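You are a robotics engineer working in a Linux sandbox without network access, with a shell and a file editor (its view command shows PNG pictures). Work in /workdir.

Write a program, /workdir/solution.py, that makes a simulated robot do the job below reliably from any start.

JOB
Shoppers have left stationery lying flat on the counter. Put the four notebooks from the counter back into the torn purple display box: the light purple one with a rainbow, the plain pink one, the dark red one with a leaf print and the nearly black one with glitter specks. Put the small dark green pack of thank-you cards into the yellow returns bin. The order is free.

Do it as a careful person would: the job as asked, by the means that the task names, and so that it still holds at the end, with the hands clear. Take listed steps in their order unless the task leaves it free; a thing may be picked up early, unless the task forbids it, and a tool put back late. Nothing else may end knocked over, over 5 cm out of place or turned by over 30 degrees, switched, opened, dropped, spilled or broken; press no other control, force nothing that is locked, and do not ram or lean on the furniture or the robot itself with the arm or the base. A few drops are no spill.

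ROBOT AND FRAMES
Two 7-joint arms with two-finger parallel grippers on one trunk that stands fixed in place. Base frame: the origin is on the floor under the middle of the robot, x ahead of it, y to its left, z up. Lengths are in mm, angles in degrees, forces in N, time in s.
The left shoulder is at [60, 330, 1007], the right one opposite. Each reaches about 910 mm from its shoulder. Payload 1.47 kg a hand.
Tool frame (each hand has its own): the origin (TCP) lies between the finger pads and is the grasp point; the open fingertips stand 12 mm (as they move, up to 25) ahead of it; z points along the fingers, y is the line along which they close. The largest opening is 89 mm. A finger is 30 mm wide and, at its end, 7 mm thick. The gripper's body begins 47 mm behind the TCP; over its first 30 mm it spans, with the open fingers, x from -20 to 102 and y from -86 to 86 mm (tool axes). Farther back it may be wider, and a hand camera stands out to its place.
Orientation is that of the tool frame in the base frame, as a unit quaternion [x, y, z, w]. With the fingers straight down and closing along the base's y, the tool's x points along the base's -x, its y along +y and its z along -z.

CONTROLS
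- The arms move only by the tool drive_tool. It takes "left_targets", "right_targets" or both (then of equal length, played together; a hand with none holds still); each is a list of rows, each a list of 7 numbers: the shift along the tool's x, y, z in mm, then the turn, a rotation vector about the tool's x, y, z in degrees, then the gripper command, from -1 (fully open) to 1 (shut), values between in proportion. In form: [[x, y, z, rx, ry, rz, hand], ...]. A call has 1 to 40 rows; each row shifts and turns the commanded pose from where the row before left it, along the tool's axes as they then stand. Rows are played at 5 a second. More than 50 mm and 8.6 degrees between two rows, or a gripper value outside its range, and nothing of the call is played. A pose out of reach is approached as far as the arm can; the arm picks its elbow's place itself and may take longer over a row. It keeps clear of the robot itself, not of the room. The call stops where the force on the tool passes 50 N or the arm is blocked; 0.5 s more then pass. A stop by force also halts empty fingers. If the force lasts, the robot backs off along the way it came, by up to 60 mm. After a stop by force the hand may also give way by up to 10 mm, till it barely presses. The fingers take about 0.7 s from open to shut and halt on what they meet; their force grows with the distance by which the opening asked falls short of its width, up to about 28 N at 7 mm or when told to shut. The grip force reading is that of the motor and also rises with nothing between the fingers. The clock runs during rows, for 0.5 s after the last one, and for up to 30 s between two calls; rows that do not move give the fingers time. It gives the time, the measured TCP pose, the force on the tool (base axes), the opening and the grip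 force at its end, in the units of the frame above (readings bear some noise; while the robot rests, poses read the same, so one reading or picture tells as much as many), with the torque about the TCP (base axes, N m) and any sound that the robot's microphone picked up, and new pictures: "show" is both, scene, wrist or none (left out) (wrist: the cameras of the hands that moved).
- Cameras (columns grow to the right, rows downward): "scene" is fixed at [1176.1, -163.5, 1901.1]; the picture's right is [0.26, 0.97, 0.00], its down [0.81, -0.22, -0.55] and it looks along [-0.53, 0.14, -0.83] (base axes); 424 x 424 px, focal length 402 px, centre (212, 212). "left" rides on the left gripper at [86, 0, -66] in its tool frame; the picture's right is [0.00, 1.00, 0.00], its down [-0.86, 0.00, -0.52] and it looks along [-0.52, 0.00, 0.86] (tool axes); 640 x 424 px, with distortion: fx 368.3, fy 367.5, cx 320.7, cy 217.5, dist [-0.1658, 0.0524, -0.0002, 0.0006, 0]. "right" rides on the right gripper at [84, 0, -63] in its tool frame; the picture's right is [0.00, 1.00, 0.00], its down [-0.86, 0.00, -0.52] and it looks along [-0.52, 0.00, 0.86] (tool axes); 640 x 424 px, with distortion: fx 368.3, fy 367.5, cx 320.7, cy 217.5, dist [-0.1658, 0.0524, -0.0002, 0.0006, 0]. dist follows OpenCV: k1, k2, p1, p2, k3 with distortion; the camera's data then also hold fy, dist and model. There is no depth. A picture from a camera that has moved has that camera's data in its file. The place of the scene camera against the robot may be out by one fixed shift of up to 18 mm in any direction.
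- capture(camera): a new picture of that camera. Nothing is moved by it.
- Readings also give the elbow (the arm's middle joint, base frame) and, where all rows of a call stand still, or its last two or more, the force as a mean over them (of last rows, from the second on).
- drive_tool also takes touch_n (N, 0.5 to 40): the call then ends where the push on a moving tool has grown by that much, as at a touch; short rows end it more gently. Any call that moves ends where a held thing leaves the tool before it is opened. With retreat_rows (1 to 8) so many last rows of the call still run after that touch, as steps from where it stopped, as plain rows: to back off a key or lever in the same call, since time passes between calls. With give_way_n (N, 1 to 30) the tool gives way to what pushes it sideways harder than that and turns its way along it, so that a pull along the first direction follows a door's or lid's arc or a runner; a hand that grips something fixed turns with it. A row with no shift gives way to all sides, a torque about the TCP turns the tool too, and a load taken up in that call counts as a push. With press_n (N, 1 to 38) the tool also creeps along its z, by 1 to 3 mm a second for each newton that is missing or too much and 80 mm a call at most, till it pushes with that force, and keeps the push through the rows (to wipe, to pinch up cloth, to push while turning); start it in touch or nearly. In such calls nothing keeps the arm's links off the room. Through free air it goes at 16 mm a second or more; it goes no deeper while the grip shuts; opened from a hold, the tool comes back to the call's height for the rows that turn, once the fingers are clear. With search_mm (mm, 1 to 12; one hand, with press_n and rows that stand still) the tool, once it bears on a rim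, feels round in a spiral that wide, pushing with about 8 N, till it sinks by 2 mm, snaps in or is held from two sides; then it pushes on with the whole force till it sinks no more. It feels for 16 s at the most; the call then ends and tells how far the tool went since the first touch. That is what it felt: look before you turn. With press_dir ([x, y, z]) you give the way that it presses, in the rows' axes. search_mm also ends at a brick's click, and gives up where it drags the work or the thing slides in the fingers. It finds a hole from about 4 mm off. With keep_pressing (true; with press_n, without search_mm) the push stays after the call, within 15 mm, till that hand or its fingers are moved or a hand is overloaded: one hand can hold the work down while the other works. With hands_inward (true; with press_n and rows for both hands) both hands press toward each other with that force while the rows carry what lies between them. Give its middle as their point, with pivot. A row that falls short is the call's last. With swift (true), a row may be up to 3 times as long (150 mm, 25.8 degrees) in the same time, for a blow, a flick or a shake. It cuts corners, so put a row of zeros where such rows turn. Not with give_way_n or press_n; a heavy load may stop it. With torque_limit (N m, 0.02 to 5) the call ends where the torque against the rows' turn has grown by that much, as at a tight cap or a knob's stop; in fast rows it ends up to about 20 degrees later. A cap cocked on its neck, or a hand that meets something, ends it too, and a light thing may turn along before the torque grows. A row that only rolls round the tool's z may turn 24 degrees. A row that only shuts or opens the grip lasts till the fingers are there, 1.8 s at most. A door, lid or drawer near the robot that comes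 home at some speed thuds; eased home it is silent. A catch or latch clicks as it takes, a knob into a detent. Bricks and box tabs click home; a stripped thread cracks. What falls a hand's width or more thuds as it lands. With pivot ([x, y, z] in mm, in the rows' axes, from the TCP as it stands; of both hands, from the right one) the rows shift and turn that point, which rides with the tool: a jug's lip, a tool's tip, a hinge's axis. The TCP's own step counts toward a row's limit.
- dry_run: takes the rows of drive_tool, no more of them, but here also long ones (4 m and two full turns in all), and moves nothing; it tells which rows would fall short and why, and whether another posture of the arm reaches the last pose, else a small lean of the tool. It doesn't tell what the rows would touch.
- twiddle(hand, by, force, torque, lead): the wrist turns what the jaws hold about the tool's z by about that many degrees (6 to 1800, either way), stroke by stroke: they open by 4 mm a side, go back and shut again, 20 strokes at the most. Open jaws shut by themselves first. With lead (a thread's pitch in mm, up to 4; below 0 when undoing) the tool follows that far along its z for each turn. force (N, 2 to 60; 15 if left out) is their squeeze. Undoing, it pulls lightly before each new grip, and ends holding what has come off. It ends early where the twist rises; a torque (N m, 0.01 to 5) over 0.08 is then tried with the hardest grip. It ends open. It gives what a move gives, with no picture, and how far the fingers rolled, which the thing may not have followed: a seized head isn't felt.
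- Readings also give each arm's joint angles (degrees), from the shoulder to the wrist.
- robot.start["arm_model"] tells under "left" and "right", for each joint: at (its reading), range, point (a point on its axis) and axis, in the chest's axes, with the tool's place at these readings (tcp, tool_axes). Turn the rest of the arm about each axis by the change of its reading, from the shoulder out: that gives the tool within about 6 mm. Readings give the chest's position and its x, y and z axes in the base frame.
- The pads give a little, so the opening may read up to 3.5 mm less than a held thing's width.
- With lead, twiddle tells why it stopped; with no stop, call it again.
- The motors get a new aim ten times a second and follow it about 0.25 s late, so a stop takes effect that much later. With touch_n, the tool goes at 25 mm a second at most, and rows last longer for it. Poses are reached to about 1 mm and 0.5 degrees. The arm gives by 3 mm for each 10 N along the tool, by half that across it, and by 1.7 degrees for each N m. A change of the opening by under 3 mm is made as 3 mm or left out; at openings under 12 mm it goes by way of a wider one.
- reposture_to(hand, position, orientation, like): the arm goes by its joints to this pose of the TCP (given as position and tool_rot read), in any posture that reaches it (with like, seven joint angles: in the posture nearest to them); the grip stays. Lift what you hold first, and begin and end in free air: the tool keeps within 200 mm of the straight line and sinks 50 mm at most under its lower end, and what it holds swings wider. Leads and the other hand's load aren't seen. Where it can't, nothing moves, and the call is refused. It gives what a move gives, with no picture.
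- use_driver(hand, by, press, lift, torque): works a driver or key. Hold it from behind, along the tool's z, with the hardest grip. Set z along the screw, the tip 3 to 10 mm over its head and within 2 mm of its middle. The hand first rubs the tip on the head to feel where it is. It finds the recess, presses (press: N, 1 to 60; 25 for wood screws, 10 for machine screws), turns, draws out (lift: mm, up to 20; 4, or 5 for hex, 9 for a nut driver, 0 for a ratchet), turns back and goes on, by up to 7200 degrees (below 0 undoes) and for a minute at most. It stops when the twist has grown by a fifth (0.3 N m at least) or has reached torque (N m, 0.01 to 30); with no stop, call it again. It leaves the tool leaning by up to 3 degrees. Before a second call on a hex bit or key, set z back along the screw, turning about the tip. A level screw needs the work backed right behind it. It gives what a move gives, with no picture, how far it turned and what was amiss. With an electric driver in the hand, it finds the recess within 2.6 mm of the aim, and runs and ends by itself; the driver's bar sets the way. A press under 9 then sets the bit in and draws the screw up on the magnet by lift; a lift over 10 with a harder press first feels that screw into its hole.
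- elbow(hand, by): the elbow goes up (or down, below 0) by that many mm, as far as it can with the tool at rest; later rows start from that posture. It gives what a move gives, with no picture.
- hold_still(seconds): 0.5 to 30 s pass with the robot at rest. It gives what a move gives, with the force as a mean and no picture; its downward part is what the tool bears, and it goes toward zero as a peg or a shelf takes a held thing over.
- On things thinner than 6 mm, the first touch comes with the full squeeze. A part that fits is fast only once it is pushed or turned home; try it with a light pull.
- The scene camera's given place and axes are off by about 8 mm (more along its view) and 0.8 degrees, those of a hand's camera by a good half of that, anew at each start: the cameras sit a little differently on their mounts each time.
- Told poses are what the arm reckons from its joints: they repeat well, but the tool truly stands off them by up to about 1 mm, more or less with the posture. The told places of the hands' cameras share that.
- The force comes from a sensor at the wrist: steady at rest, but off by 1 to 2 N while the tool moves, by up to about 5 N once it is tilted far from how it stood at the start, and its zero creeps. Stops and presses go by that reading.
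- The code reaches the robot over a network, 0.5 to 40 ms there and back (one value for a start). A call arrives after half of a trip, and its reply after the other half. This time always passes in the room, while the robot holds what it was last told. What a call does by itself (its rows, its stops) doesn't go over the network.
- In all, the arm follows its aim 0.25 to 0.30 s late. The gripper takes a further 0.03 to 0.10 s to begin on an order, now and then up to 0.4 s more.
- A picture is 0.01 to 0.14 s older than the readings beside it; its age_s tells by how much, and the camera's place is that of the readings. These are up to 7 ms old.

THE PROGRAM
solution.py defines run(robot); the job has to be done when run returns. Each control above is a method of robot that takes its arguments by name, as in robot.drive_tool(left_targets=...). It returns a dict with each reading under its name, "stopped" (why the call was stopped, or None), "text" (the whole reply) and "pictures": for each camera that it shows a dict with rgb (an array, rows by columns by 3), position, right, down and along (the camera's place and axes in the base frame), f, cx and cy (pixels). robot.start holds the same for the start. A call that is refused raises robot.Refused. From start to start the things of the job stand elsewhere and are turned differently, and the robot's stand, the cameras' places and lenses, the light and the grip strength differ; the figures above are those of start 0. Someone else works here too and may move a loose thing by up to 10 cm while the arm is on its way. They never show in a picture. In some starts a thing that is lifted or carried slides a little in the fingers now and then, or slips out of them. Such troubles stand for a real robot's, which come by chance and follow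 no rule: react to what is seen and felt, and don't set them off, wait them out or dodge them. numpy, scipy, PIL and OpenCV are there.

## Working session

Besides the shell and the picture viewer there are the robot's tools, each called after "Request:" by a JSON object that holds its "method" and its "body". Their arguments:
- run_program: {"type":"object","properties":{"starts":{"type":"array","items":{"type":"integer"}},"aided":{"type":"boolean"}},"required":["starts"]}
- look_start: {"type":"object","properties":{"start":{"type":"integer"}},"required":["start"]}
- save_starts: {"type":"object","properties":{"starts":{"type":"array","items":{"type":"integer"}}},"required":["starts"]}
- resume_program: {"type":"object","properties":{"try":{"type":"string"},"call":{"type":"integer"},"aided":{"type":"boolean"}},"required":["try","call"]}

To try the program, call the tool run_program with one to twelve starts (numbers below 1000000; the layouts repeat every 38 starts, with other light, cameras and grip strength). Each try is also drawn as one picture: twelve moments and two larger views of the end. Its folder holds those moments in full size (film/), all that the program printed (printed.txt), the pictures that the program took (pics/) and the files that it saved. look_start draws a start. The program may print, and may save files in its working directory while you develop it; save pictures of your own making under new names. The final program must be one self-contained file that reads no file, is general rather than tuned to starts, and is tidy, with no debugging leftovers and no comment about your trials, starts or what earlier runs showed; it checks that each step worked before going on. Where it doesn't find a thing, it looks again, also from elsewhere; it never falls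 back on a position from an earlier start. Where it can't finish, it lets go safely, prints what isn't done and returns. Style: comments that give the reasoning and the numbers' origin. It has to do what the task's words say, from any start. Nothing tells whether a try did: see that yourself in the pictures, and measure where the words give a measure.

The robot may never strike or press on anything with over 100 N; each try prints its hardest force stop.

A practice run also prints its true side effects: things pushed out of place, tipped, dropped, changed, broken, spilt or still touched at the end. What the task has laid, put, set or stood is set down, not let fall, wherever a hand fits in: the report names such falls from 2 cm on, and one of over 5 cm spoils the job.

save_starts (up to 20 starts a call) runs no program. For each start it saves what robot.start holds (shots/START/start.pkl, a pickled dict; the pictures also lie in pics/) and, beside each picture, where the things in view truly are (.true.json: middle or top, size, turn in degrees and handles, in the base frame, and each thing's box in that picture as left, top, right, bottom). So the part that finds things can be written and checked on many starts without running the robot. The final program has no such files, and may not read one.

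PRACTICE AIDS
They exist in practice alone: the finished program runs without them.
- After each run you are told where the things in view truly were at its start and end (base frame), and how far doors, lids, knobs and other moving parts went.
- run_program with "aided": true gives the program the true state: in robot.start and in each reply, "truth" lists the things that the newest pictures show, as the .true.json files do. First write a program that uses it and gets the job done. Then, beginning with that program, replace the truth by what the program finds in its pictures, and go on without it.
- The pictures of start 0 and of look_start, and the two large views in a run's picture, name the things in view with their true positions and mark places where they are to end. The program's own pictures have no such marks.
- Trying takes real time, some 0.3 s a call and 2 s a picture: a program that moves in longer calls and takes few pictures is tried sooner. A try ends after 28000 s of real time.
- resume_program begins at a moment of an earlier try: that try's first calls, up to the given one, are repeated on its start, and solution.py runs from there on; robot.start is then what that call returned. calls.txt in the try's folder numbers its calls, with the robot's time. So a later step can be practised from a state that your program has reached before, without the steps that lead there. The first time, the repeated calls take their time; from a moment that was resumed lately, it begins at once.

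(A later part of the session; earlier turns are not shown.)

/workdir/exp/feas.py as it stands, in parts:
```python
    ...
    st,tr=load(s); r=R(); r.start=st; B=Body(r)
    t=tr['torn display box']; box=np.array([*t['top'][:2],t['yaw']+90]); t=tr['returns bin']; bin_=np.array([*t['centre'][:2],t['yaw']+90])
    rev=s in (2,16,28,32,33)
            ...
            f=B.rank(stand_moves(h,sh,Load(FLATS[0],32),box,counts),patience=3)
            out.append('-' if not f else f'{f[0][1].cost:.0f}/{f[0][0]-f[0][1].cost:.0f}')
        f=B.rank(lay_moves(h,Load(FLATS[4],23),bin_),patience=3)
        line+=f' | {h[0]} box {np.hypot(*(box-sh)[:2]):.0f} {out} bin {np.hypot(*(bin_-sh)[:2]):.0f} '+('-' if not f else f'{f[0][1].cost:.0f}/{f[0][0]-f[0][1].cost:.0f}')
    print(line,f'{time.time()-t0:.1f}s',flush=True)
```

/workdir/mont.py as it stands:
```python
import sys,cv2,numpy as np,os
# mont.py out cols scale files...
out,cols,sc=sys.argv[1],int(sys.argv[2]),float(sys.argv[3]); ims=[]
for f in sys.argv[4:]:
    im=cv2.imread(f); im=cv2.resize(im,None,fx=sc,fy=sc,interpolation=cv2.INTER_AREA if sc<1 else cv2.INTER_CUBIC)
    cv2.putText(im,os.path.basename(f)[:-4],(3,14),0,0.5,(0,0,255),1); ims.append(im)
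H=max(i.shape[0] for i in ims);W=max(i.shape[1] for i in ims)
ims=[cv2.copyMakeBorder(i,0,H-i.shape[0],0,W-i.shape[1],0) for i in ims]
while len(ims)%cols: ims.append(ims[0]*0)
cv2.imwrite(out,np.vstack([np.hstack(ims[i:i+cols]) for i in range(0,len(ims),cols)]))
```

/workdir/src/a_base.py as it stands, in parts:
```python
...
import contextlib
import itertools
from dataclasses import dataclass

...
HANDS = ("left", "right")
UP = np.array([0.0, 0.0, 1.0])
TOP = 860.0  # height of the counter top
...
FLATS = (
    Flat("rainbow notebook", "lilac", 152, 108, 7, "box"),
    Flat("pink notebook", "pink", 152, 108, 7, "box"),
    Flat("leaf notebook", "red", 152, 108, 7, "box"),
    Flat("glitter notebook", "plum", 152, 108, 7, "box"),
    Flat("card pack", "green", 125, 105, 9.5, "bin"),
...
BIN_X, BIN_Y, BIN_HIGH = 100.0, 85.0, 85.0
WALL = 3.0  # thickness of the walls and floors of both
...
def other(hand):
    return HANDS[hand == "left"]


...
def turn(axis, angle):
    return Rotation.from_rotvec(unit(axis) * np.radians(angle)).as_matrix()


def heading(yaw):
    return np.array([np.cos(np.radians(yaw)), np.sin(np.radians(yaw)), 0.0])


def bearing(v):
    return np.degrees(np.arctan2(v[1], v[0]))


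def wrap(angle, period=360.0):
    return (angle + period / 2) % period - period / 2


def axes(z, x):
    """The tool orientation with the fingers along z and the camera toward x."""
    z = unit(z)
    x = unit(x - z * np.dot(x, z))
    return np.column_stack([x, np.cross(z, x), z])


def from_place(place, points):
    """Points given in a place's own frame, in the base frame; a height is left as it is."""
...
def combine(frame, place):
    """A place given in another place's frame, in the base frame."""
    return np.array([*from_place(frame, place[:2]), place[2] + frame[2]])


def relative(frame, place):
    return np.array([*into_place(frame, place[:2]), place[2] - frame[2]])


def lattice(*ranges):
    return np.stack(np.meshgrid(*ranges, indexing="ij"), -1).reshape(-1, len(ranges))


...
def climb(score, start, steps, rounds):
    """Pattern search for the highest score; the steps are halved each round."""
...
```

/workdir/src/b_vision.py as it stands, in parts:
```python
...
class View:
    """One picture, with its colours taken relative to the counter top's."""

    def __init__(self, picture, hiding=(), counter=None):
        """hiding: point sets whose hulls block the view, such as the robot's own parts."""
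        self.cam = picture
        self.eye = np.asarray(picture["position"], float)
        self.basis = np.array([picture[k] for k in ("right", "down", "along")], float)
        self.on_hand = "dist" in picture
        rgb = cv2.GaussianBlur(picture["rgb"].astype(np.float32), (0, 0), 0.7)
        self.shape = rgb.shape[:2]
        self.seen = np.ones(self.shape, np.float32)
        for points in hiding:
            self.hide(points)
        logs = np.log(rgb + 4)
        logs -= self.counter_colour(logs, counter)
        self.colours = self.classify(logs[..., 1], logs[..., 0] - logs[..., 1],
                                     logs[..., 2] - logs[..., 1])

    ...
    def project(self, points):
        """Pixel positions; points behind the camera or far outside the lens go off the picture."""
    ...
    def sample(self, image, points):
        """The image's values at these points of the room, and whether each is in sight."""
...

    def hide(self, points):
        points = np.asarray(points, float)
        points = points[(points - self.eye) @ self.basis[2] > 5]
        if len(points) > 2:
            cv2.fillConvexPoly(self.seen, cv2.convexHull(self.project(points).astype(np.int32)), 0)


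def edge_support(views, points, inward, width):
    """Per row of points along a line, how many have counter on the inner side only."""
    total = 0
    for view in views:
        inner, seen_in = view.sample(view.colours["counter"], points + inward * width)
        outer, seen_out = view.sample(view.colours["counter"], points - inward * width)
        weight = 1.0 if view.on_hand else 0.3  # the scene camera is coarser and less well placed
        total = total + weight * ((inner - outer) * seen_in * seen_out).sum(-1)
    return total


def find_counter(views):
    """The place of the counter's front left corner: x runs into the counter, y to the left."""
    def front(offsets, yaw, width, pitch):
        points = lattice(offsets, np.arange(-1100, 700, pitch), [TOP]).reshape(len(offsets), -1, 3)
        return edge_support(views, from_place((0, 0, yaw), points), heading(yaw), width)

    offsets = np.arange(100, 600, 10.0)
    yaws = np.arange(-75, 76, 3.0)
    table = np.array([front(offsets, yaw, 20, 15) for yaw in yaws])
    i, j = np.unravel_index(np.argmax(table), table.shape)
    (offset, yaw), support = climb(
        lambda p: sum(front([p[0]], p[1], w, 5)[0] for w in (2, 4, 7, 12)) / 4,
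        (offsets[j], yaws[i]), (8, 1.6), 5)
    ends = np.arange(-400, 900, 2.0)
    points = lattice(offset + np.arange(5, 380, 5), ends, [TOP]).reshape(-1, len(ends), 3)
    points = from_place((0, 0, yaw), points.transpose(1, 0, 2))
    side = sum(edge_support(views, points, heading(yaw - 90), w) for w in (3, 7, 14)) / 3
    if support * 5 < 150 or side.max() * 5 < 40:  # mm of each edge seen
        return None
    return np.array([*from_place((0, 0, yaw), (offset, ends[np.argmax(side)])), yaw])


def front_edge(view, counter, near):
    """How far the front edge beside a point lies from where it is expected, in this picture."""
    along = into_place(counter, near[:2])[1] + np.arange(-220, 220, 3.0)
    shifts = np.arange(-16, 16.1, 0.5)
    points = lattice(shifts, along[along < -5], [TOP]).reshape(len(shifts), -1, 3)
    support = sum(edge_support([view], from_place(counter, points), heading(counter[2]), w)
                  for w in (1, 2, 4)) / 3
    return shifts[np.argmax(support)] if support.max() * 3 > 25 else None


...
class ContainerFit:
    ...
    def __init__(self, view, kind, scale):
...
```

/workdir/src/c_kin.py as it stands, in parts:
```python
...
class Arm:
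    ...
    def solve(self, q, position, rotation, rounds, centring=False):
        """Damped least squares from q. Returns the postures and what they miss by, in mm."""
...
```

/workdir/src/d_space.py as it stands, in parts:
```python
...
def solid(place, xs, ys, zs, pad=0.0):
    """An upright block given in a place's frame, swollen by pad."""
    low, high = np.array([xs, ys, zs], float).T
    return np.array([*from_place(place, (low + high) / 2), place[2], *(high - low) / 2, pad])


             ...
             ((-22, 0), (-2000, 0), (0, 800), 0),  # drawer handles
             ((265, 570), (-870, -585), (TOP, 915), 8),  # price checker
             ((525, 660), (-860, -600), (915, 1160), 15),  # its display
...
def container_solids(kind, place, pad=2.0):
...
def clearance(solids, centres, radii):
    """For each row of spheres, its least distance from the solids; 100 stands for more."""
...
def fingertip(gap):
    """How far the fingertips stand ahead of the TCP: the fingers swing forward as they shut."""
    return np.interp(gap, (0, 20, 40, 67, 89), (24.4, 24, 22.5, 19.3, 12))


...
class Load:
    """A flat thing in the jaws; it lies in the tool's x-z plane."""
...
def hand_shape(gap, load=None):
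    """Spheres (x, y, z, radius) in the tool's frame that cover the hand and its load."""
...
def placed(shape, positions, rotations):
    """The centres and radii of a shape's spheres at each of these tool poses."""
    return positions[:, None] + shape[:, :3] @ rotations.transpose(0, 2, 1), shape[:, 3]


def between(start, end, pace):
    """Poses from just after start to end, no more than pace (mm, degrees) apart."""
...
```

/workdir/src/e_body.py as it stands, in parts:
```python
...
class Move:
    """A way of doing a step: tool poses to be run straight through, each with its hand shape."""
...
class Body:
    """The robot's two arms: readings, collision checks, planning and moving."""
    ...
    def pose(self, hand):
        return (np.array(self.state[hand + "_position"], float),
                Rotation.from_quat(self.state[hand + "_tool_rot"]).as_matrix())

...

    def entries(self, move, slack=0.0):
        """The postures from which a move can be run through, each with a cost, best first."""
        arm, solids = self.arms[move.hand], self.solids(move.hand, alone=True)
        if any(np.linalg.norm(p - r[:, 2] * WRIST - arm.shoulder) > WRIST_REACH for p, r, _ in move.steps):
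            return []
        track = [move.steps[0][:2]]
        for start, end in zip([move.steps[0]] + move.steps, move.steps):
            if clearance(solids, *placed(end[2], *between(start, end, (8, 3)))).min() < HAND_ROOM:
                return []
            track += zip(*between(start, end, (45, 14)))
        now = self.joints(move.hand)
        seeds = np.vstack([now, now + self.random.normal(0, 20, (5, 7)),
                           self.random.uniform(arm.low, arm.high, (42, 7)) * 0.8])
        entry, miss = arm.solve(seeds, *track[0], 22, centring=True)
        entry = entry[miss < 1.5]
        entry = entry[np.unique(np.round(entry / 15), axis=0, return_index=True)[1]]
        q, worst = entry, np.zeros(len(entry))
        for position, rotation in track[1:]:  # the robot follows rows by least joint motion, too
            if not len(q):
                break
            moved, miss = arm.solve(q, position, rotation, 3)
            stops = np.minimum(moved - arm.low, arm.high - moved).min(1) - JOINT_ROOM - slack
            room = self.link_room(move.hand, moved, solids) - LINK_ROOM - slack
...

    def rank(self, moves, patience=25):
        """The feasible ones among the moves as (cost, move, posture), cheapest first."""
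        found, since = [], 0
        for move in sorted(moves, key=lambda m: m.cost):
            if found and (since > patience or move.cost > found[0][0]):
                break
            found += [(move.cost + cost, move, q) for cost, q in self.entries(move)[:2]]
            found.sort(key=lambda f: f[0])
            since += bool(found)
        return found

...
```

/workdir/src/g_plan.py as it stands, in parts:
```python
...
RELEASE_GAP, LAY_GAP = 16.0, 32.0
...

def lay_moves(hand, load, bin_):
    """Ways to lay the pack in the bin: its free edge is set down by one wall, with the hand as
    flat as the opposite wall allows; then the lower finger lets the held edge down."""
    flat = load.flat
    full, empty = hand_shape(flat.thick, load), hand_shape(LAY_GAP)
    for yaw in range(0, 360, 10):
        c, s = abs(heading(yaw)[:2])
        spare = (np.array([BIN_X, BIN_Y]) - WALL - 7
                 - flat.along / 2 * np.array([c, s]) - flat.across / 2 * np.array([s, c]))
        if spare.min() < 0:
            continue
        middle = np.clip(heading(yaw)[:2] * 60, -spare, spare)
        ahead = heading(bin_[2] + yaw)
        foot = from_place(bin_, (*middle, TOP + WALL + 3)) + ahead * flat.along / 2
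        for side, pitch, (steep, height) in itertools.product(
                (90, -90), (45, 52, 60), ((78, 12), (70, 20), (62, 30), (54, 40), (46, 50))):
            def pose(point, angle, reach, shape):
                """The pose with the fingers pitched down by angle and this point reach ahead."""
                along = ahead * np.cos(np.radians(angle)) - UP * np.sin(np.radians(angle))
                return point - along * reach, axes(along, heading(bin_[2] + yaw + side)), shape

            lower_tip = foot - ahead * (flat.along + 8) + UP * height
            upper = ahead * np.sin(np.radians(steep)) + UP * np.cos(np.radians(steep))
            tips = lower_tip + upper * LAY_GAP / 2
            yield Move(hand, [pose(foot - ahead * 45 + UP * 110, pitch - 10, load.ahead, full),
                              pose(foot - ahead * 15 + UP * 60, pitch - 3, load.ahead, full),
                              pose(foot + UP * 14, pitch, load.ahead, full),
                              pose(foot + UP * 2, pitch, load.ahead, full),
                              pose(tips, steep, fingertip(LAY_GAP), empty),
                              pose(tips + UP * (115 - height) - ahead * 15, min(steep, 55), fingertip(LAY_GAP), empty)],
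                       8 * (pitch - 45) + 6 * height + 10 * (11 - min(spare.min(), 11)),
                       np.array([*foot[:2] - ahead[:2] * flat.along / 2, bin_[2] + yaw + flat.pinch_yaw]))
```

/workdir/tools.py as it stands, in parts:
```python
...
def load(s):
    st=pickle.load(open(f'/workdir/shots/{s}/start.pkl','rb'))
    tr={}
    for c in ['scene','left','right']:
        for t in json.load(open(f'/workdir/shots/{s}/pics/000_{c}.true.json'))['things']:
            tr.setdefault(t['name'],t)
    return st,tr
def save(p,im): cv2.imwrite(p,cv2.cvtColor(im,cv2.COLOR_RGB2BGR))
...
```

```bash
cd /workdir && python3 - <<'EOF'
p='/workdir/src/g_plan.py'; s=open(p).read()
i=s.index('def lay_moves')
s=s[:i]+'''def lay_moves(hand, load, bin_):
    """Ways to set the pack's free edge down by one wall of the bin, with the hand as flat as the
    opposite wall allows. Lengthwise there is more room to let the held edge down afterwards."""
    flat = load.flat
    full = hand_shape(flat.thick, load)
    for yaw in range(0, 360, 10):
        c, s = abs(heading(yaw)[:2])
        spare = (np.array([BIN_X, BIN_Y]) - WALL - 7
                 - flat.along / 2 * np.array([c, s]) - flat.across / 2 * np.array([s, c]))
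        if spare.min() < 0:
            continue
        middle = np.clip(heading(yaw)[:2] * 60, -spare, spare)
        ahead = heading(bin_[2] + yaw)
        foot = from_place(bin_, (*middle, TOP + WALL + 3)) + ahead * flat.along / 2
        for side, pitch in itertools.product((90, -90), (45, 51, 57)):
            steps = []
            for back, up, flatter in ((45, 115, 10), (15, 60, 3), (0, 14, 0), (0, 3, 0)):
                rotation = pitched(ahead, pitch - flatter, side)
                steps.append((foot - ahead * back + UP * up - rotation[:, 2] * load.ahead, rotation, full))
            cost = 12 * (pitch - 45) + 120 * (s > c) + 8 * (11 - min(spare.min(), 11))
            yield Move(hand, steps, cost, (ahead, side))


def release_moves(hand, pose, load, ahead, side):
    """Ways for the lower finger to let the pack's held edge down and get out from under it. The
    cost follows the height from which that edge is left to drop."""
    along, shape = load.flat.along, hand_shape(LAY_GAP)
    foot = pose[0] + pose[1][:, 2] * load.ahead
    pitch = np.degrees(np.arcsin(-pose[1][2, 2]))

    def step(back, up, angle):
        rotation = pitched(ahead, angle, side)
        lower = rotation[:, 1] * -np.sign(rotation[:2, 1] @ ahead[:2]) * LAY_GAP / 2
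        return foot - ahead * back + UP * up - lower - rotation[:, 2] * fingertip(LAY_GAP), rotation, shape

    for steep, back, up in itertools.product((82, 72, 62, 52), (108, 100, 90, 78), (10, 22, 36, 50)):
        drop = max(up, np.sqrt(max(along ** 2 - back ** 2, 0)))
        yield Move(hand, [(*pose, shape), step(back * 0.75, (up + 45) / 2, (pitch + 2 * steep) / 3),
                          step(back, up, steep), step(back + 6, up + 45, steep),
                          step(back + 25, 125, (pitch + steep) / 2 - 8)], 30 * drop + 5 * up)


'''
s=s.replace('''def lay_moves''','''def pitched(ahead, angle, side):
    """The fingers pointing ahead and down by angle, closing up and down, the camera to one side."""
    return axes(turn(np.cross(UP, ahead), angle) @ ahead, turn(UP, side) @ ahead)


def lay_moves''',1)
open(p,'w').write(s)

p='/workdir/src/e_body.py'; s=open(p).read()
s=s.replace('''    def entries(self, move, slack=0.0):
        """The postures from which a move can be run through, each with a cost, best first."""''','''    def entries(self, move, slack=0.0, here=False):
        """The postures from which a move can be run through, each with a cost, best first.
        slack asks for more room all round; here, for the posture that the arm is in."""''')
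s=s.replace('''        entry, miss = arm.solve(seeds, *track[0], 22, centring=True)
''','''        entry, miss = arm.solve([now], *track[0], 6) if here else arm.solve(seeds, *track[0], 22, True)
''')
s=s.replace("def rank(self, moves, patience=25):","def rank(self, moves, patience=25, **options):")
s=s.replace("self.entries(move)[:2]","self.entries(move, **options)[:2]")
open(p,'w').write(s)

p='/workdir/exp/feas.py'; s=open(p).read()
s=s.replace("box=np.array([*t['top'][:2],t['yaw']+90])","box=np.array([*t.get('top',t.get('centre'))[:2],t['yaw']+90])")
s=s.replace("""        line+=f' | {h[0]} box""","""        rel=''
        if f:
            _,m,q=f[0]; q=np.array([q])
            for a,b in zip(m.steps,m.steps[1:]):
                for p_,r_ in zip(*between(a,b,(20,8))): q,_=B.arms[h].solve(q,p_,r_,3)
            B.state=dict(st); B.state[h+'_joint angles']=q[0]
            g=B.rank(release_moves(h,(m.steps[-1][0]-UP*2,m.steps[-1][1]),Load(FLATS[4],23),*m.detail),patience=0,here=True)
            rel=' rel '+('NONE' if not g else f'{g[0][1].cost/35:.0f}'); B.state=st
        line+=f' | {h[0]} box""")
s=s.replace("""{f[0][0]-f[0][1].cost:.0f}')
    print""","""{f[0][0]-f[0][1].cost:.0f}')+rel
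    print""")
open(p,'w').write(s)
EOF
export OMP_NUM_THREADS=1; (python3 exp/feas.py $(seq 0 18) > tmp/f1.txt 2>&1 &  python3 exp/feas.py $(seq 19 37) > tmp/f2.txt 2>&1; wait); cat tmp/f1.txt tmp/f2.txt
```

```text
0 C[202. 174.  45.] | l box 546 ['0/273', '0/111'] bin 750 0/85 rel 51 | r box 803 ['-', '-'] bin 810 0/93 rel 31 0.7s
1 C[165. -20.   0.] | l box 727 ['-', '-'] bin 973 - | r box 460 ['0/87', '0/73'] bin 534 0/219 rel 22 0.6s
2 C[128. 126. 409.] | l box 448 ['80/34', '80/172'] bin 727 0/237 rel NONE | r box 689 ['-', '-'] bin 823 0/195 rel 31 0.7s
3 C[215. 480.   0.] | l box 506 ['0/119', '0/65'] bin 686 0/118 rel 51 | r box 774 ['-', '-'] bin 694 0/72 rel 22 1.0s
4 C[234. 488.   4.] | l box 536 ['0/118', '0/66'] bin 597 0/71 rel 22 | r box 821 ['-', '-'] bin 622 0/77 rel 22 0.7s
5 C[165.  30.   0.] | l box 688 ['-', '-'] bin 904 - | r box 472 ['0/119', '0/90'] bin 475 0/121 rel 22 0.8s
6 C[265. 530.   0.] | l box 551 ['0/101', '0/63'] bin 710 72/201 rel 22 | r box 845 ['-', '-'] bin 758 53/311 rel 49 0.8s
7 C[265. 430.   0.] | l box 564 ['0/129', '0/64'] bin 627 0/73 rel 22 | r box 772 ['-', '-'] bin 575 0/85 rel 22 0.7s
8 C[215. 480.   0.] | l box 506 ['0/121', '0/68'] bin 654 192/65 rel 36 | r box 774 ['-', '-'] bin 648 0/151 rel 22 0.8s
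9 C[315. 480.   0.] | l box 605 ['0/105', '0/112'] bin 766 0/123 rel 22 | r box 842 ['-', '-'] bin 779 0/78 rel 31 0.7s
10 C[265. 530.   0.] | l box 552 ['0/99', '0/63'] bin 595 0/78 rel 22 | r box 845 ['-', '-'] bin 658 0/72 rel 22 0.7s
11 C[265. 530.   0.] | l box 551 ['0/107', '0/67'] bin 595 0/85 rel 22 | r box 844 ['-', '-'] bin 658 0/72 rel 22 0.7s
12 C[219. 672. -10.] | l box 466 ['0/114', '0/74'] bin 552 53/250 rel 22 | r box 860 ['-', '-'] bin 657 53/230 rel 22 0.7s
13 C[202. 174.  45.] | l box 546 ['0/275', '0/111'] bin 750 0/92 rel 51 | r box 803 ['-', '-'] bin 810 0/87 rel 31 0.7s
14 C[166. 138.  45.] | l box 516 ['0/300', '0/73'] bin 757 53/81 rel 65 | r box 753 ['-', '-'] bin 823 0/104 rel 51 0.7s
15 C[166. 138.  45.] | l box 516 ['0/277', '0/36'] bin 739 0/82 rel 22 | r box 753 ['-', '-'] bin 765 0/80 rel 22 0.5s
16 C[178.  65. 353.] | l box 649 ['-', '125/204'] bin 938 - | r box 413 ['80/57', '80/90'] bin 539 0/140 rel NONE 0.8s
17 C[166. 209.  45.] | l box 507 ['0/260', '0/37'] bin 705 0/74 rel 22 | r box 806 ['-', '-'] bin 798 0/77 rel 31 0.5s
18 C[166. 138.  45.] | l box 516 ['0/303', '0/74'] bin 782 72/218 rel 36 | r box 753 ['-', '-'] bin 887 - 0.7s
19 C[215. 580.   0.] | l box 502 ['0/107', '0/72'] bin 551 0/81 rel 22 | r box 853 ['-', '-'] bin 660 0/69 rel 22 0.8s
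20 C[215. 480.   0.] | l box 506 ['0/131', '0/72'] bin 560 0/78 rel 22 | r box 774 ['-', '-'] bin 556 0/78 rel 22 0.8s
21 C[165.  30.   0.] | l box 688 ['-', '-'] bin 882 - | r box 472 ['0/112', '0/76'] bin 444 0/195 rel 31 0.9s
22 C[131. 174.  45.] | l box 476 ['0/279', '0/73'] bin 700 0/76 rel 22 | r box 757 ['-', '-'] bin 747 0/88 rel 22 0.7s
23 C[131. 103.  45.] | l box 491 ['0/308', '0/138'] bin 714 0/85 rel 22 | r box 703 ['-', '-'] bin 714 0/98 rel 22 0.7s
24 C[265. 530.   0.] | l box 551 ['0/105', '0/91'] bin 708 0/127 rel NONE | r box 844 ['-', '-'] bin 759 0/70 rel 22 1.1s
25 C[166. 138.  45.] | l box 516 ['0/304', '0/73'] bin 730 0/83 rel 31 | r box 753 ['-', '-'] bin 761 0/89 rel 22 0.7s
26 C[273. 495.  -7.] | l box 539 ['0/96', '0/59'] bin 646 0/72 rel 22 | r box 774 ['-', '-'] bin 604 0/78 rel 22 0.7s
27 C[265. 530.   0.] | l box 551 ['0/94', '0/58'] bin 579 0/76 rel 51 | r box 844 ['-', '-'] bin 638 0/73 rel 22 1.0s
28 C[132. 171. 406.] | l box 449 ['80/28', '80/168'] bin 701 0/79 rel 22 | r box 715 ['-', '-'] bin 748 0/91 rel 22 0.4s
29 C[131. 174.  45.] | l box 476 ['0/261', '0/58'] bin 727 125/214 rel 49 | r box 757 ['-', '-'] bin 831 192/83 rel NONE 0.9s
30 C[165.  30.   0.] | l box 688 ['-', '-'] bin 977 - | r box 472 ['0/106', '0/70'] bin 597 0/91 rel 22 0.8s
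31 C[131. 174.  45.] | l box 476 ['0/279', '0/61'] bin 724 0/99 rel 22 | r box 757 ['-', '-'] bin 844 0/97 rel NONE 0.6s
32 C[283. 560. 352.] | l box 490 ['80/59', '80/91'] bin 662 0/127 rel 51 | r box 798 ['-', '-'] bin 713 0/73 rel 22 0.7s
33 C[314. 557. 361.] | l box 558 ['125/56', '125/85'] bin 797 - | r box 873 ['-', '-'] bin 789 - 0.4s
34 C[201. 174.  45.] | l box 545 ['0/274', '0/104'] bin 750 0/92 rel 51 | r box 803 ['-', '-'] bin 810 0/86 rel 31 0.7s
35 C[131. 103.  45.] | l box 491 ['0/309', '0/138'] bin 736 125/173 rel 31 | r box 703 ['-', '-'] bin 744 192/83 rel 36 0.9s
36 C[166. 138.  45.] | l box 516 ['0/306', '0/79'] bin 792 - | r box 752 ['-', '-'] bin 865 - 0.5s
37 C[215. 480.   0.] | l box 506 ['0/117', '0/65'] bin 677 0/114 rel 22 | r box 774 ['-', '-'] bin 691 0/75 rel 22 0.7s
```

```bash
cd /workdir && python3 - <<'EOF'
p='/workdir/src/g_plan.py'; s=open(p).read()
s=s.replace('''        if spare.min() < 0:
            continue
        middle = np.clip(heading(yaw)[:2] * 60, -spare, spare)
''','''        middle = np.minimum(60 * np.array([c, s]), spare) * np.sign(heading(yaw)[:2])
''')
s=s.replace("(90, -90), (45, 51, 57))","(90, -90), (42, 46, 51, 57))")
s=s.replace("cost = 12 * (pitch - 45) + 120 * (s > c) + 8 * (11 - min(spare.min(), 11))","cost = 12 * abs(pitch - 46) + 100 * (s > c) + 14 * (11 - min(spare.min(), 11))")
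s=s.replace('''                          step(back + 25, 125, (pitch + steep) / 2 - 8)], 30 * drop + 5 * up)
''','''                          step(back + 25, 125, (pitch + steep) / 2 - 8)], 30 * drop + 5 * up, LAY_GAP)
    # Where there is no room or reach for that, the fingers just part and draw back.
    shape = hand_shape(RELEASE_GAP)
    yield Move(hand, [(pose[0] - pose[1][:, 2] * back + UP * up, pose[1], shape)
                      for back, up in ((0, 0), (28, 0), (75, 30))], 3000, RELEASE_GAP)
''')
open(p,'w').write(s)
EOF
export OMP_NUM_THREADS=1; (python3 exp/feas.py 0 2 6 8 12 14 16 18 24 > tmp/f1.txt 2>&1 &  python3 exp/feas.py 27 29 31 33 35 36 > tmp/f2.txt 2>&1; wait); cat tmp/f1.txt tmp/f2.txt
```

```text
0 C[202. 174.  45.] | l box 546 ['0/273', '0/111'] bin 750 0/85 rel 51 | r box 803 ['-', '-'] bin 810 0/93 rel 31 0.7s
2 C[128. 126. 409.] | l box 448 ['80/34', '80/172'] bin 727 0/224 rel NONE | r box 689 ['-', '-'] bin 823 0/215 rel 31 0.7s
6 C[265. 530.   0.] | l box 551 ['0/101', '0/63'] bin 710 60/200 rel 22 | r box 845 ['-', '-'] bin 758 93/225 rel 49 0.9s
8 C[215. 480.   0.] | l box 506 ['0/121', '0/68'] bin 654 100/71 rel NONE | r box 774 ['-', '-'] bin 648 0/169 rel 22 0.8s
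12 C[219. 672. -10.] | l box 466 ['0/114', '0/74'] bin 552 93/249 rel 22 | r box 860 ['-', '-'] bin 657 93/341 rel 50 1.0s
14 C[166. 138.  45.] | l box 516 ['0/300', '0/73'] bin 757 93/80 rel 65 | r box 753 ['-', '-'] bin 823 0/104 rel 51 0.7s
16 C[178.  65. 353.] | l box 649 ['-', '125/204'] bin 938 - | r box 413 ['80/57', '80/90'] bin 539 0/134 rel 31 0.6s
18 C[166. 138.  45.] | l box 516 ['0/303', '0/74'] bin 782 60/218 rel 36 | r box 753 ['-', '-'] bin 887 - 0.7s
24 C[265. 530.   0.] | l box 551 ['0/105', '0/91'] bin 708 0/128 rel 86 | r box 844 ['-', '-'] bin 759 0/70 rel 22 1.1s
27 C[265. 530.   0.] | l box 551 ['0/94', '0/58'] bin 579 0/75 rel 22 | r box 844 ['-', '-'] bin 638 0/72 rel 22 0.8s
29 C[131. 174.  45.] | l box 476 ['0/261', '0/58'] bin 727 100/99 rel NONE | r box 757 ['-', '-'] bin 831 100/104 rel NONE 0.8s
31 C[131. 174.  45.] | l box 476 ['0/279', '0/61'] bin 724 0/94 rel 22 | r box 757 ['-', '-'] bin 844 0/91 rel 86 0.7s
33 C[314. 557. 361.] | l box 558 ['125/56', '125/85'] bin 797 - | r box 873 ['-', '-'] bin 789 - 0.6s
35 C[131. 103.  45.] | l box 491 ['0/309', '0/138'] bin 736 153/173 rel 31 | r box 703 ['-', '-'] bin 744 100/83 rel NONE 0.9s
36 C[166. 138.  45.] | l box 516 ['0/306', '0/79'] bin 792 - | r box 752 ['-', '-'] bin 865 - 0.9s
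```

```bash
cd /workdir && cat > exp/dbg.py <<'EOF'
import sys,time; sys.path.insert(0,'/workdir')
from tools import load
exec(''.join(open(f'/workdir/src/{f}.py').read() for f in ('a_base','c_kin','d_space','e_body','f_lane','g_plan')))
np.set_printoptions(precision=0,suppress=True,linewidth=200)
class R: pass
for s in (33,36):
    st,tr=load(s); r=R(); r.start=st; B=Body(r)
    t=tr['torn display box']; box=np.array([*t.get('top',t.get('centre'))[:2],t['yaw']+90]); t=tr['returns bin']; bin_=np.array([*t['centre'][:2],t['yaw']+90])
    rev=s in (2,16,28,32,33)
    C=combine(box+(0,0,180*rev),(-300 if rev else -346,220,0))
    B.room=[solid(C,*f) for f in FURNITURE]+container_solids('box',box)+container_solids('bin',bin_)
    print(s,'bin',bin_,relative(C,bin_))
    for h in HANDS:
      a=B.arms[h]; out=[]
      for m in lay_moves(h,Load(FLATS[4],23),bin_):
        d=max(np.linalg.norm(p-r[:,2]*247-a.shoulder) for p,r,_ in m.steps)
        if d<715:
            cl=[round(clearance(B.room,*placed(e[2],*between(s_,e,(8,3)))).min()) for s_,e in zip([m.steps[0]]+m.steps,m.steps)]
            q,e=a.solve(B.random.uniform(a.low,a.high,(60,7))*.8,*m.steps[-1][:2],30,True)
            out.append((round(d),round(wrap(bearing(m.detail[0])-bin_[2])),m.detail[1],round(np.degrees(np.arcsin(-m.steps[-1][1][2,2]))),cl,round(e.min(),1),q[np.argmin(e)]))
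      for o in sorted(out,key=lambda o:o[0])[:14:1]:
        if o[2]>0: print(h,o)
EOF
python3 exp/dbg.py; python3 mont.py tmp/a.png 2 1.6 shots/33/pics/000_scene.png shots/36/pics/000_scene.png
```

```text
33 bin [781.  -9. 186.] [ 457. -574. -175.]
left (605, 140, 90, 42, [44, 1, -39, -39], np.float64(0.0), array([31., 40., -7., 85., 50., 12., 39.]))
left (605, 150, 90, 42, [41, 1, -39, -39], np.float64(0.0), array([ 53.,  47., -35.,  82.,  64.,  15.,  47.]))
left (617, 130, 90, 42, [42, 1, -39, -39], np.float64(0.0), array([20., 40.,  5., 82., 48., 18., 27.]))
left (617, 160, 90, 42, [32, 1, -39, -39], np.float64(0.0), array([ 61.,  55., -48.,  80.,  60.,  18.,  68.]))
left (625, 140, 90, 46, [44, 1, -38, -38], np.float64(0.0), array([ 45.,  44., -28.,  79.,  59.,  25.,  40.]))
left (625, 150, 90, 46, [41, 1, -38, -38], np.float64(0.0), array([ 48.,  46., -31.,  80.,  48.,  19.,  60.]))
left (635, 130, 90, 46, [42, 1, -38, -38], np.float64(0.0), array([28., 42., -8., 78., 48., 26., 33.]))
right (607, -160, 90, 42, [2, -26, -36, -39], np.float64(0.0), array([ -3.,  46.,  31.,  83., -55.,  12., -55.]))
right (607, -150, 90, 42, [-1, -26, -33, -36], np.float64(0.0), array([-25.,  68.,  72.,  81., -84.,  31., -64.]))
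right (618, -140, 90, 42, [-5, -21, -27, -32], np.float64(0.0), array([ -27.,   97.,  104.,   80., -104.,   55.,  -84.]))
right (619, -170, 90, 42, [3, -26, -39, -39], np.float64(0.0), array([ 18.,  43.,   6.,  81., -42.,  11., -47.]))
right (627, -160, 90, 46, [1, -26, -36, -38], np.float64(0.0), array([-11.,  54.,  50.,  77., -66.,  27., -56.]))
right (627, -150, 90, 46, [-1, -26, -32, -35], np.float64(0.0), array([ -25.,   85.,   94.,   77., -100.,   53.,  -69.]))
right (636, -140, 90, 46, [-5, -21, -26, -31], np.float64(0.0), array([-25.,  85.,  93.,  75., -89.,  51., -85.]))
36 bin [815.  92. -41.] [ 427. -492.  -86.]
left (604, 30, 90, 42, [16, -3, -6, -6], np.float64(0.0), array([ 56.,  52., -47.,  83.,  67.,  17.,  58.]))
left (609, 20, 90, 42, [6, 2, -7, -7], np.float64(0.0), array([ 41.,  45., -27.,  82.,  61.,  15.,  43.]))
left (610, 40, 90, 42, [16, -4, -5, -6], np.float64(0.0), array([ 70.,  89., -96.,  81., 102.,  49.,  74.]))
left (624, 30, 90, 46, [25, 9, -6, -6], np.float64(0.0), array([ 59.,  59., -60.,  78.,  71.,  30.,  61.]))
left (625, 10, 90, 42, [5, 1, -8, -8], np.float64(0.0), array([23., 43., -7., 78., 50., 16., 36.]))
left (627, 50, 90, 42, [18, -1, -10, -10], np.float64(0.0), array([-112.,  -99.,   73.,   77.,  101.,   57.,   92.]))
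left (629, 20, 90, 46, [14, 12, -7, -7], np.float64(0.0), array([ 46.,  49., -39.,  77.,  62.,  26.,  49.]))
right (669, 60, 90, 42, [29, 8, -11, -12], np.float64(0.0), array([ 40.,  55., -18.,  63.,   6.,  16., -78.]))
right (672, 70, 90, 42, [40, 8, -11, -12], np.float64(0.0), array([ 27.,  56.,   2.,  61.,  -3.,  16., -89.]))
right (677, 50, 90, 42, [18, -1, -10, -10], np.float64(0.0), array([ 42.,  56., -19.,  60., -13.,  22., -52.]))
right (683, 80, 90, 42, [42, 14, -9, -12], np.float64(0.0), array([  19.,   60.,   17.,   55.,   -4.,   20., -105.]))
right (689, 60, 90, 46, [37, 10, -2, -10], np.float64(0.0), array([ 47.,  62., -35.,  53.,  33.,  29., -91.]))
right (692, 70, 90, 46, [41, 9, -1, -10], np.float64(0.0), array([ 31.,  59.,  -4.,  51.,   7.,  26., -94.]))
right (696, 40, 90, 42, [16, -4, -5, -6], np.float64(0.0), array([  10.,   79.,   81.,   48., -118.,   67.,  -24.]))
```

View /workdir/tmp/a.png

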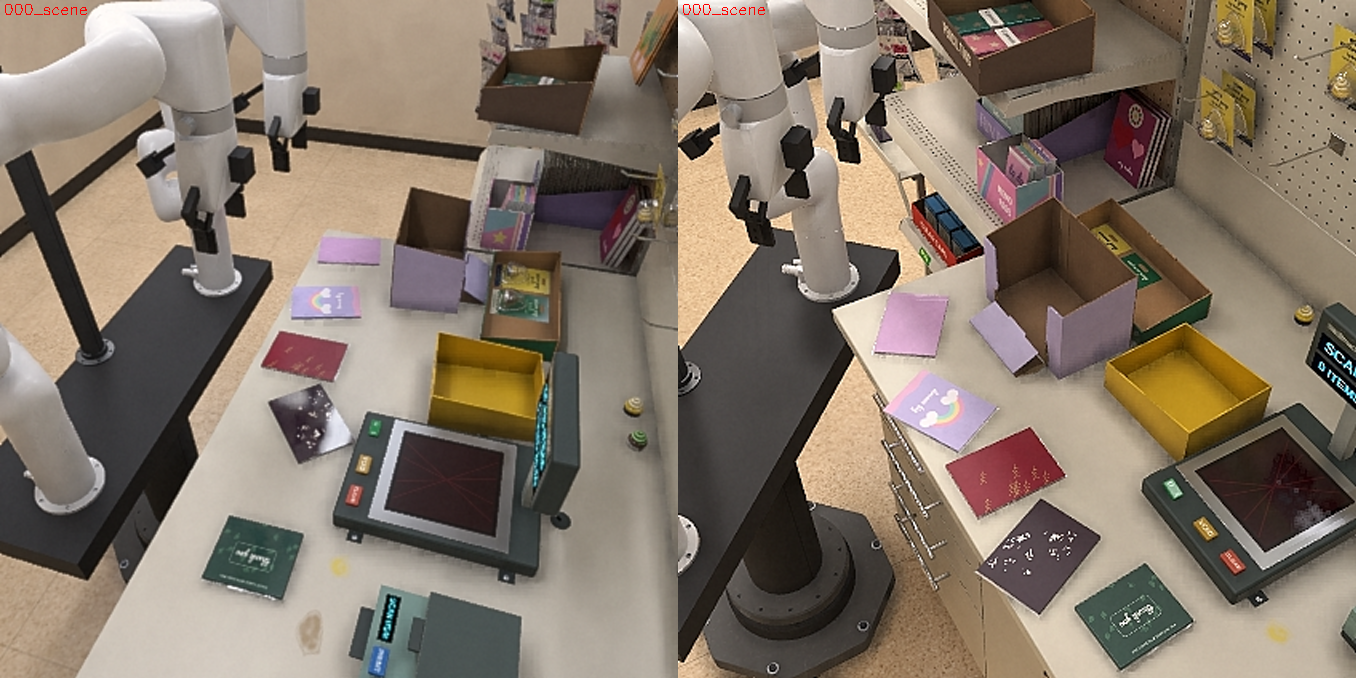

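```bash
cd /workdir && python3 - <<'EOF'
p='/workdir/src/d_space.py'; s=open(p).read()
s=s.replace("((265, 570), (-870, -585), (TOP, 915), 8),  # price checker","((265, 570), (-865, -620), (TOP, 918), 3),  # price checker, less the rim next to the bin")
open(p,'w').write(s)

p='/workdir/src/b_vision.py'; s=open(p).read()
s=s.replace('''    def __init__(self, picture, hiding=(), counter=None):
        """hiding: point sets whose hulls block the view, such as the robot's own parts."""''','''    def __init__(self, picture, centres, radii, counter):
        """The spheres cover the robot's own parts, which block the view."""''')
s=s.replace('''        for points in hiding:
            self.hide(points)
''','''        depths = (centres - self.eye) @ self.basis[2]
        blur = 4 if self.on_hand else 22  # how far the camera's told place may be out
        for uv, depth, radius in zip(self.project(centres), depths, radii):
            if depth > radius + 25:
                cv2.circle(self.seen, uv.astype(int), int(self.cam["f"] * (radius + blur) / depth), 0, -1)
''')
i=s.index("    def hide(self"); j=s.index("def edge_support")
s=s[:i]+'''    def without(self, hulls):
        """The same view with the hulls of these point sets taken as hidden."""
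        view = copy.copy(self)
        view.seen = self.seen.copy()
        for points in hulls:
            points = points[(points - self.eye) @ self.basis[2] > 5]
            if len(points) > 2:
                cv2.fillConvexPoly(view.seen, cv2.convexHull(self.project(points).astype(np.int32)), 0)
        return view


'''+s[j:]
i=s.index("def find_counter"); j=s.index("def front_edge")
s=s[:i]+'''def counter_mass(views, points):
    """Per row of points on the counter's plane, how much more of it looks like counter than not."""
    total = 0
    for view in views:
        values, seen = view.sample(view.colours["counter"], points)
        total = total + ((values - 0.35) * seen).sum(-1)
    return total


def find_counter(views):
    """The place of the counter's front left corner (x runs into the counter, y to the left), or
    None. Coarse: counter on one side of each edge and none for a good way on the other."""
    def lines(offsets, yaw, pitch):
        points = lattice(offsets, np.arange(-1200, 800, pitch), [TOP]).reshape(len(offsets), -1, 3)
        return from_place((0, 0, yaw), points)

    offsets, yaws = np.arange(-100, 700, 10.0), np.arange(-75, 76, 2.5)
    step = np.r_[-np.ones(22), np.full(8, 1.5), np.zeros(15)]  # 220 mm outside, 80 inside
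    table = ndimage.correlate1d([counter_mass(views, lines(offsets, yaw, 15)) for yaw in yaws], step)
    table[:, (offsets < 120) | (offsets > 560)] = 0  # nearer, it would cut through the robot's stand
    i, j = np.unravel_index(np.argmax(table), table.shape)
    place = offsets[j], yaws[i]
    for widths, steps in (((8, 14, 22), (8, 1.2)), ((2, 4, 8), (2, 0.3))):
        place, support = climb(lambda p: np.mean([edge_support(
            views, lines([p[0]], p[1], 5), heading(p[1]), w) for w in widths]), place, steps, 3)
    offset, yaw = place

    ends = np.arange(-400, 1000, 2.0)
    points = lattice(offset + np.arange(10, 210, 5), ends, [TOP]).reshape(-1, len(ends), 3)
    points = from_place((0, 0, yaw), points.transpose(1, 0, 2))
    coarse = ndimage.correlate1d(counter_mass(views, points), np.r_[np.ones(120), -np.ones(120)])
    side = np.mean([edge_support(views, points, heading(yaw - 90), w) for w in (3, 7, 14)], 0)
    side[abs(ends - ends[np.argmax(coarse)]) > 130] = 0
    if support * 5 < 80 or side.max() * 5 < 15:  # mm of each edge seen
        return None
    return np.array([*from_place((0, 0, yaw), (offset, ends[np.argmax(side)])), yaw])


'''+s[j:]
open(p,'w').write(s)
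p='/workdir/src/a_base.py'; s=open(p).read()
s=s.replace("import itertools\n","import copy\nimport itertools\n")
open(p,'w').write(s)
EOF
cat > exp/all.py <<'EOF'
import sys,time,os; sys.path.insert(0,'/workdir')
from tools import load,save,loadpic
exec(''.join(open(f'/workdir/src/{f}').read() for f in sorted(os.listdir('/workdir/src')) if f.endswith('.py')))
np.set_printoptions(precision=1,suppress=True,linewidth=220)
TN={'rainbow notebook':'rainbow notebook','pink notebook':'plain notebook','leaf notebook':'leaf notebook','glitter notebook':'glitter notebook','card pack':'small thank-you card pack'}
class R_: pass
def body_of(st):
    r=R_(); r.start=st; return Body(r)
def tplace(tr,name):
    if name in('box','bin'):
        t=tr['torn display box' if name=='box' else 'returns bin']; return np.array([*t.get('top',t.get('centre'))[:2],t['yaw']+90.])
    t=tr[TN[name]]; return np.array([*t['centre'][:2],t['yaw']+(0. if name=='card pack' else 90.)])
EOF
cat > exp/ctest.py <<'EOF'
exec(open('/workdir/exp/all.py').read())
for s in ([int(a) for a in sys.argv[1:]] or range(40)):
    st,tr=load(s); B=body_of(st); t0=time.time()
    c,r=(np.concatenate(x) for x in zip(*map(B.spheres,HANDS)))
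    views=[View(st['pictures'][k],c,r,None) for k in ('left','right','scene')]
    line=f'{s}'
    for vs in (views,views[2:]):
        C=find_counter(vs)
        line+=' | '+('NONE' if C is None else f"C {C} box {relative(C,tplace(tr,'box'))}")
    print(line,f'{time.time()-t0:.1f}',flush=True)
EOF
OMP_NUM_THREADS=1 python3 exp/ctest.py
```

```text
0 | C [289.2  91.2  45. ] box [342.6 -99.7   0. ] | C [265.6 104.3  44.6] box [ 351.  -122.9    0.4] 0.2
1 | NONE | NONE 0.2
2 | C [240.1  57.8  45.3] box [283.2 -72.7 183.7] | C [373.8 -55.   44.7] box [268.3 104.5 184.3] 0.2
3 | C [367.4 173.2  -7.6] box [180.5 111.5   7.6] | C [ 223.4 -208.     0.5] box [341.9 464.8  -0.5] 0.2
4 | C [907.7 117.6 -54.6] box [-324.2 -153.3   58.6] | C [ 260.9 -240.7   -0.1] box [332.7 534.6   4.2] 0.2
5 | NONE | NONE 0.2
6 | C [393.9 168.6   0.4] box [218.  140.   -0.4] | C [ 245.7 -194.7    0.8] box [372.1 499.7  -0.8] 0.2
7 | C [ 264.7 -242.3   -0.1] box [345.7 452.8   0.1] | C [ 268.9 -234.3   -0.9] box [335.1 449.6   0.9] 0.2
8 | C [ 174.1 -204.2    0.6] box [391.7 460.1  -0.6] | NONE 0.2
9 | C [418.6 483.2   0.7] box [ 239.6 -226.1   -0.7] | NONE 0.2
10 | C [269.  -2.   0.] box [342. 312.   0.] | C [ 257.9 -181.3    0.6] box [358.2 487.6  -0.6] 0.2
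11 | C [ 270.  -152.5    0.7] box [347.  458.   -0.7] | C [ 252.5 -157.3   -0.8] box [352.4 472.    0.8] 0.2
12 | C [209.9 208.6  -0.4] box [310.9 188.4  -9.6] | C [209.8 204.6  -0.4] box [310.9 192.4  -9.6] 0.2
13 | C [191.4 190.4  44.9] box [ 342.3 -238.1    0.1] | C [209.4 154.7  44.8] box [ 354.8 -200.1    0.2] 0.2
14 | C [271.2  42.1  45. ] box [339.2 -77.7   0. ] | C [390.3 -65.1  45. ] box [330.7  82.3   0. ] 0.2
15 | C [254.7  41.1  46.4] box [349.3 -97.1  -1.4] | NONE 0.2
16 | C [ 236.7 -325.2  -19.1] box [156.4 197.2 192.1] | C [ 116.3 -315.7    0.1] box [333.  124.8 172.8] 0.2
17 | C [261.8 299.8  48.3] box [ 201.  -228.4   -3.3] | NONE 0.2
18 | C [273.1  34.3  44.8] box [343.7 -69.5   0.2] | C [266.9  32.2  45. ] box [349.2 -73.7   0. ] 0.2
19 | C [ 225.2 -109.5    1.1] box [345.1 462.7  -1.1] | C [ 232.4 -118.2    0.4] box [332.3 475.6  -0.4] 0.2
20 | C [ 380.3 -171.4  -57.7] box [-268.3  383.2   57.7] | NONE 0.2
21 | C [171.8  30.9   0.3] box [ 338.  -222.7   -0.3] | C [187.7  45.   -0.3] box [ 324.5 -233.3    0.3] 0.2
22 | C [250.5  35.3  46.7] box [358.2 -47.8  -1.7] | C [127.8 202.2  45.1] box [ 327.4 -243.    -0.1] 0.2
23 | C [239.7   2.1  45. ] box [340.2 -71.7   0. ] | C [122.8 111.2  44.9] box [ 346.1 -231.     0.1] 0.2
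24 | C [270.    4.4   0.1] box [341.4 305.2  -0.1] | C [251.2  20.4   1. ] box [364.8 283.3  -1. ] 0.2
25 | C [170.9 129.   45.1] box [ 348.3 -210.7   -0.1] | C [128.7 120.2  45. ] box [ 384.7 -233.7    0. ] 0.2
26 | C [ 268.4 -246.8   -0.6] box [316.5 484.2  -6.4] | C [ 251.7 -248.3   -0.5] box [333.8 485.4  -6.5] 0.2
27 | C [ 269.9 -147.1   -0.2] box [339.3 458.4   0.2] | C [ 246.1 -149.8    1. ] box [372.7 453.6  -1. ] 0.2
28 | C [392.6 -91.9  44.8] box [305.3 156.  181.2] | C [ 382.5 -101.1   45. ] box [319.3 154.6 181. ] 0.2
29 | C [251.1  38.3  46. ] box [356.  -45.3  -1. ] | NONE 0.2
30 | C [ 336.1 -329.9    1.1] box [177.4 136.7  -1.1] | NONE 0.2
31 | C [128.7 175.2  45.2] box [ 345.7 -223.7   -0.2] | NONE 0.2
32 | C [ 261.7 -161.7    0.1] box [287.9 461.3 171.9] | C [ 250.9 -161.    -1.1] box [289.  466.7 173.1] 0.2
33 | C [320.5 478.    0. ] box [ 297.5 -136.   181. ] | C [305.3 516.    0.7] box [ 310.4 -178.1  180.2] 0.2
34 | C [206.5 164.4  45.5] box [ 346.9 -212.1   -0.5] | NONE 0.3
35 | C [132.9 104.7  45. ] box [ 343.2 -219.7    0. ] | C [146.5 102.1  44.6] box [ 337.1 -205.7    0.4] 0.2
36 | C [163.2 138.9  45.2] box [ 346.3 -223.9   -0.2] | C [181.6 137.1  44.6] box [ 336.8 -206.     0.4] 0.2
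37 | NONE | NONE 0.2
38 | C [283.2  96.4  45.4] box [ 341.8 -109.3   -0.4] | NONE 0.2
39 | NONE | NONE 0.2
```

```bash
cd /workdir && cat > exp/cmap.py <<'EOF'
exec(open('/workdir/exp/all.py').read())
rows=[]
for s in [int(a) for a in sys.argv[1:]]:
    st,tr=load(s); B=body_of(st)
    c,r=(np.concatenate(x) for x in zip(*map(B.spheres,HANDS)))
    row=[]
    for k in ('left','right','scene'):
        v=View(st['pictures'][k],c,r,None)
        m=np.dstack([v.colours['counter']*255]*3); m[v.seen==0]*=(1,0.3,0.3); m[v.seen==0]+=(0,0,60)
        row+=[cv2.resize(x,None,fx=.55,fy=.55,interpolation=cv2.INTER_AREA) for x in (v.cam['rgb'],m.clip(0,255).astype(np.uint8))]
    rows.append(np.hstack(row))
save('tmp/a.png',np.vstack(rows))
EOF
python3 exp/cmap.py 0 1 3 9 37
```

```text
(no output)
```

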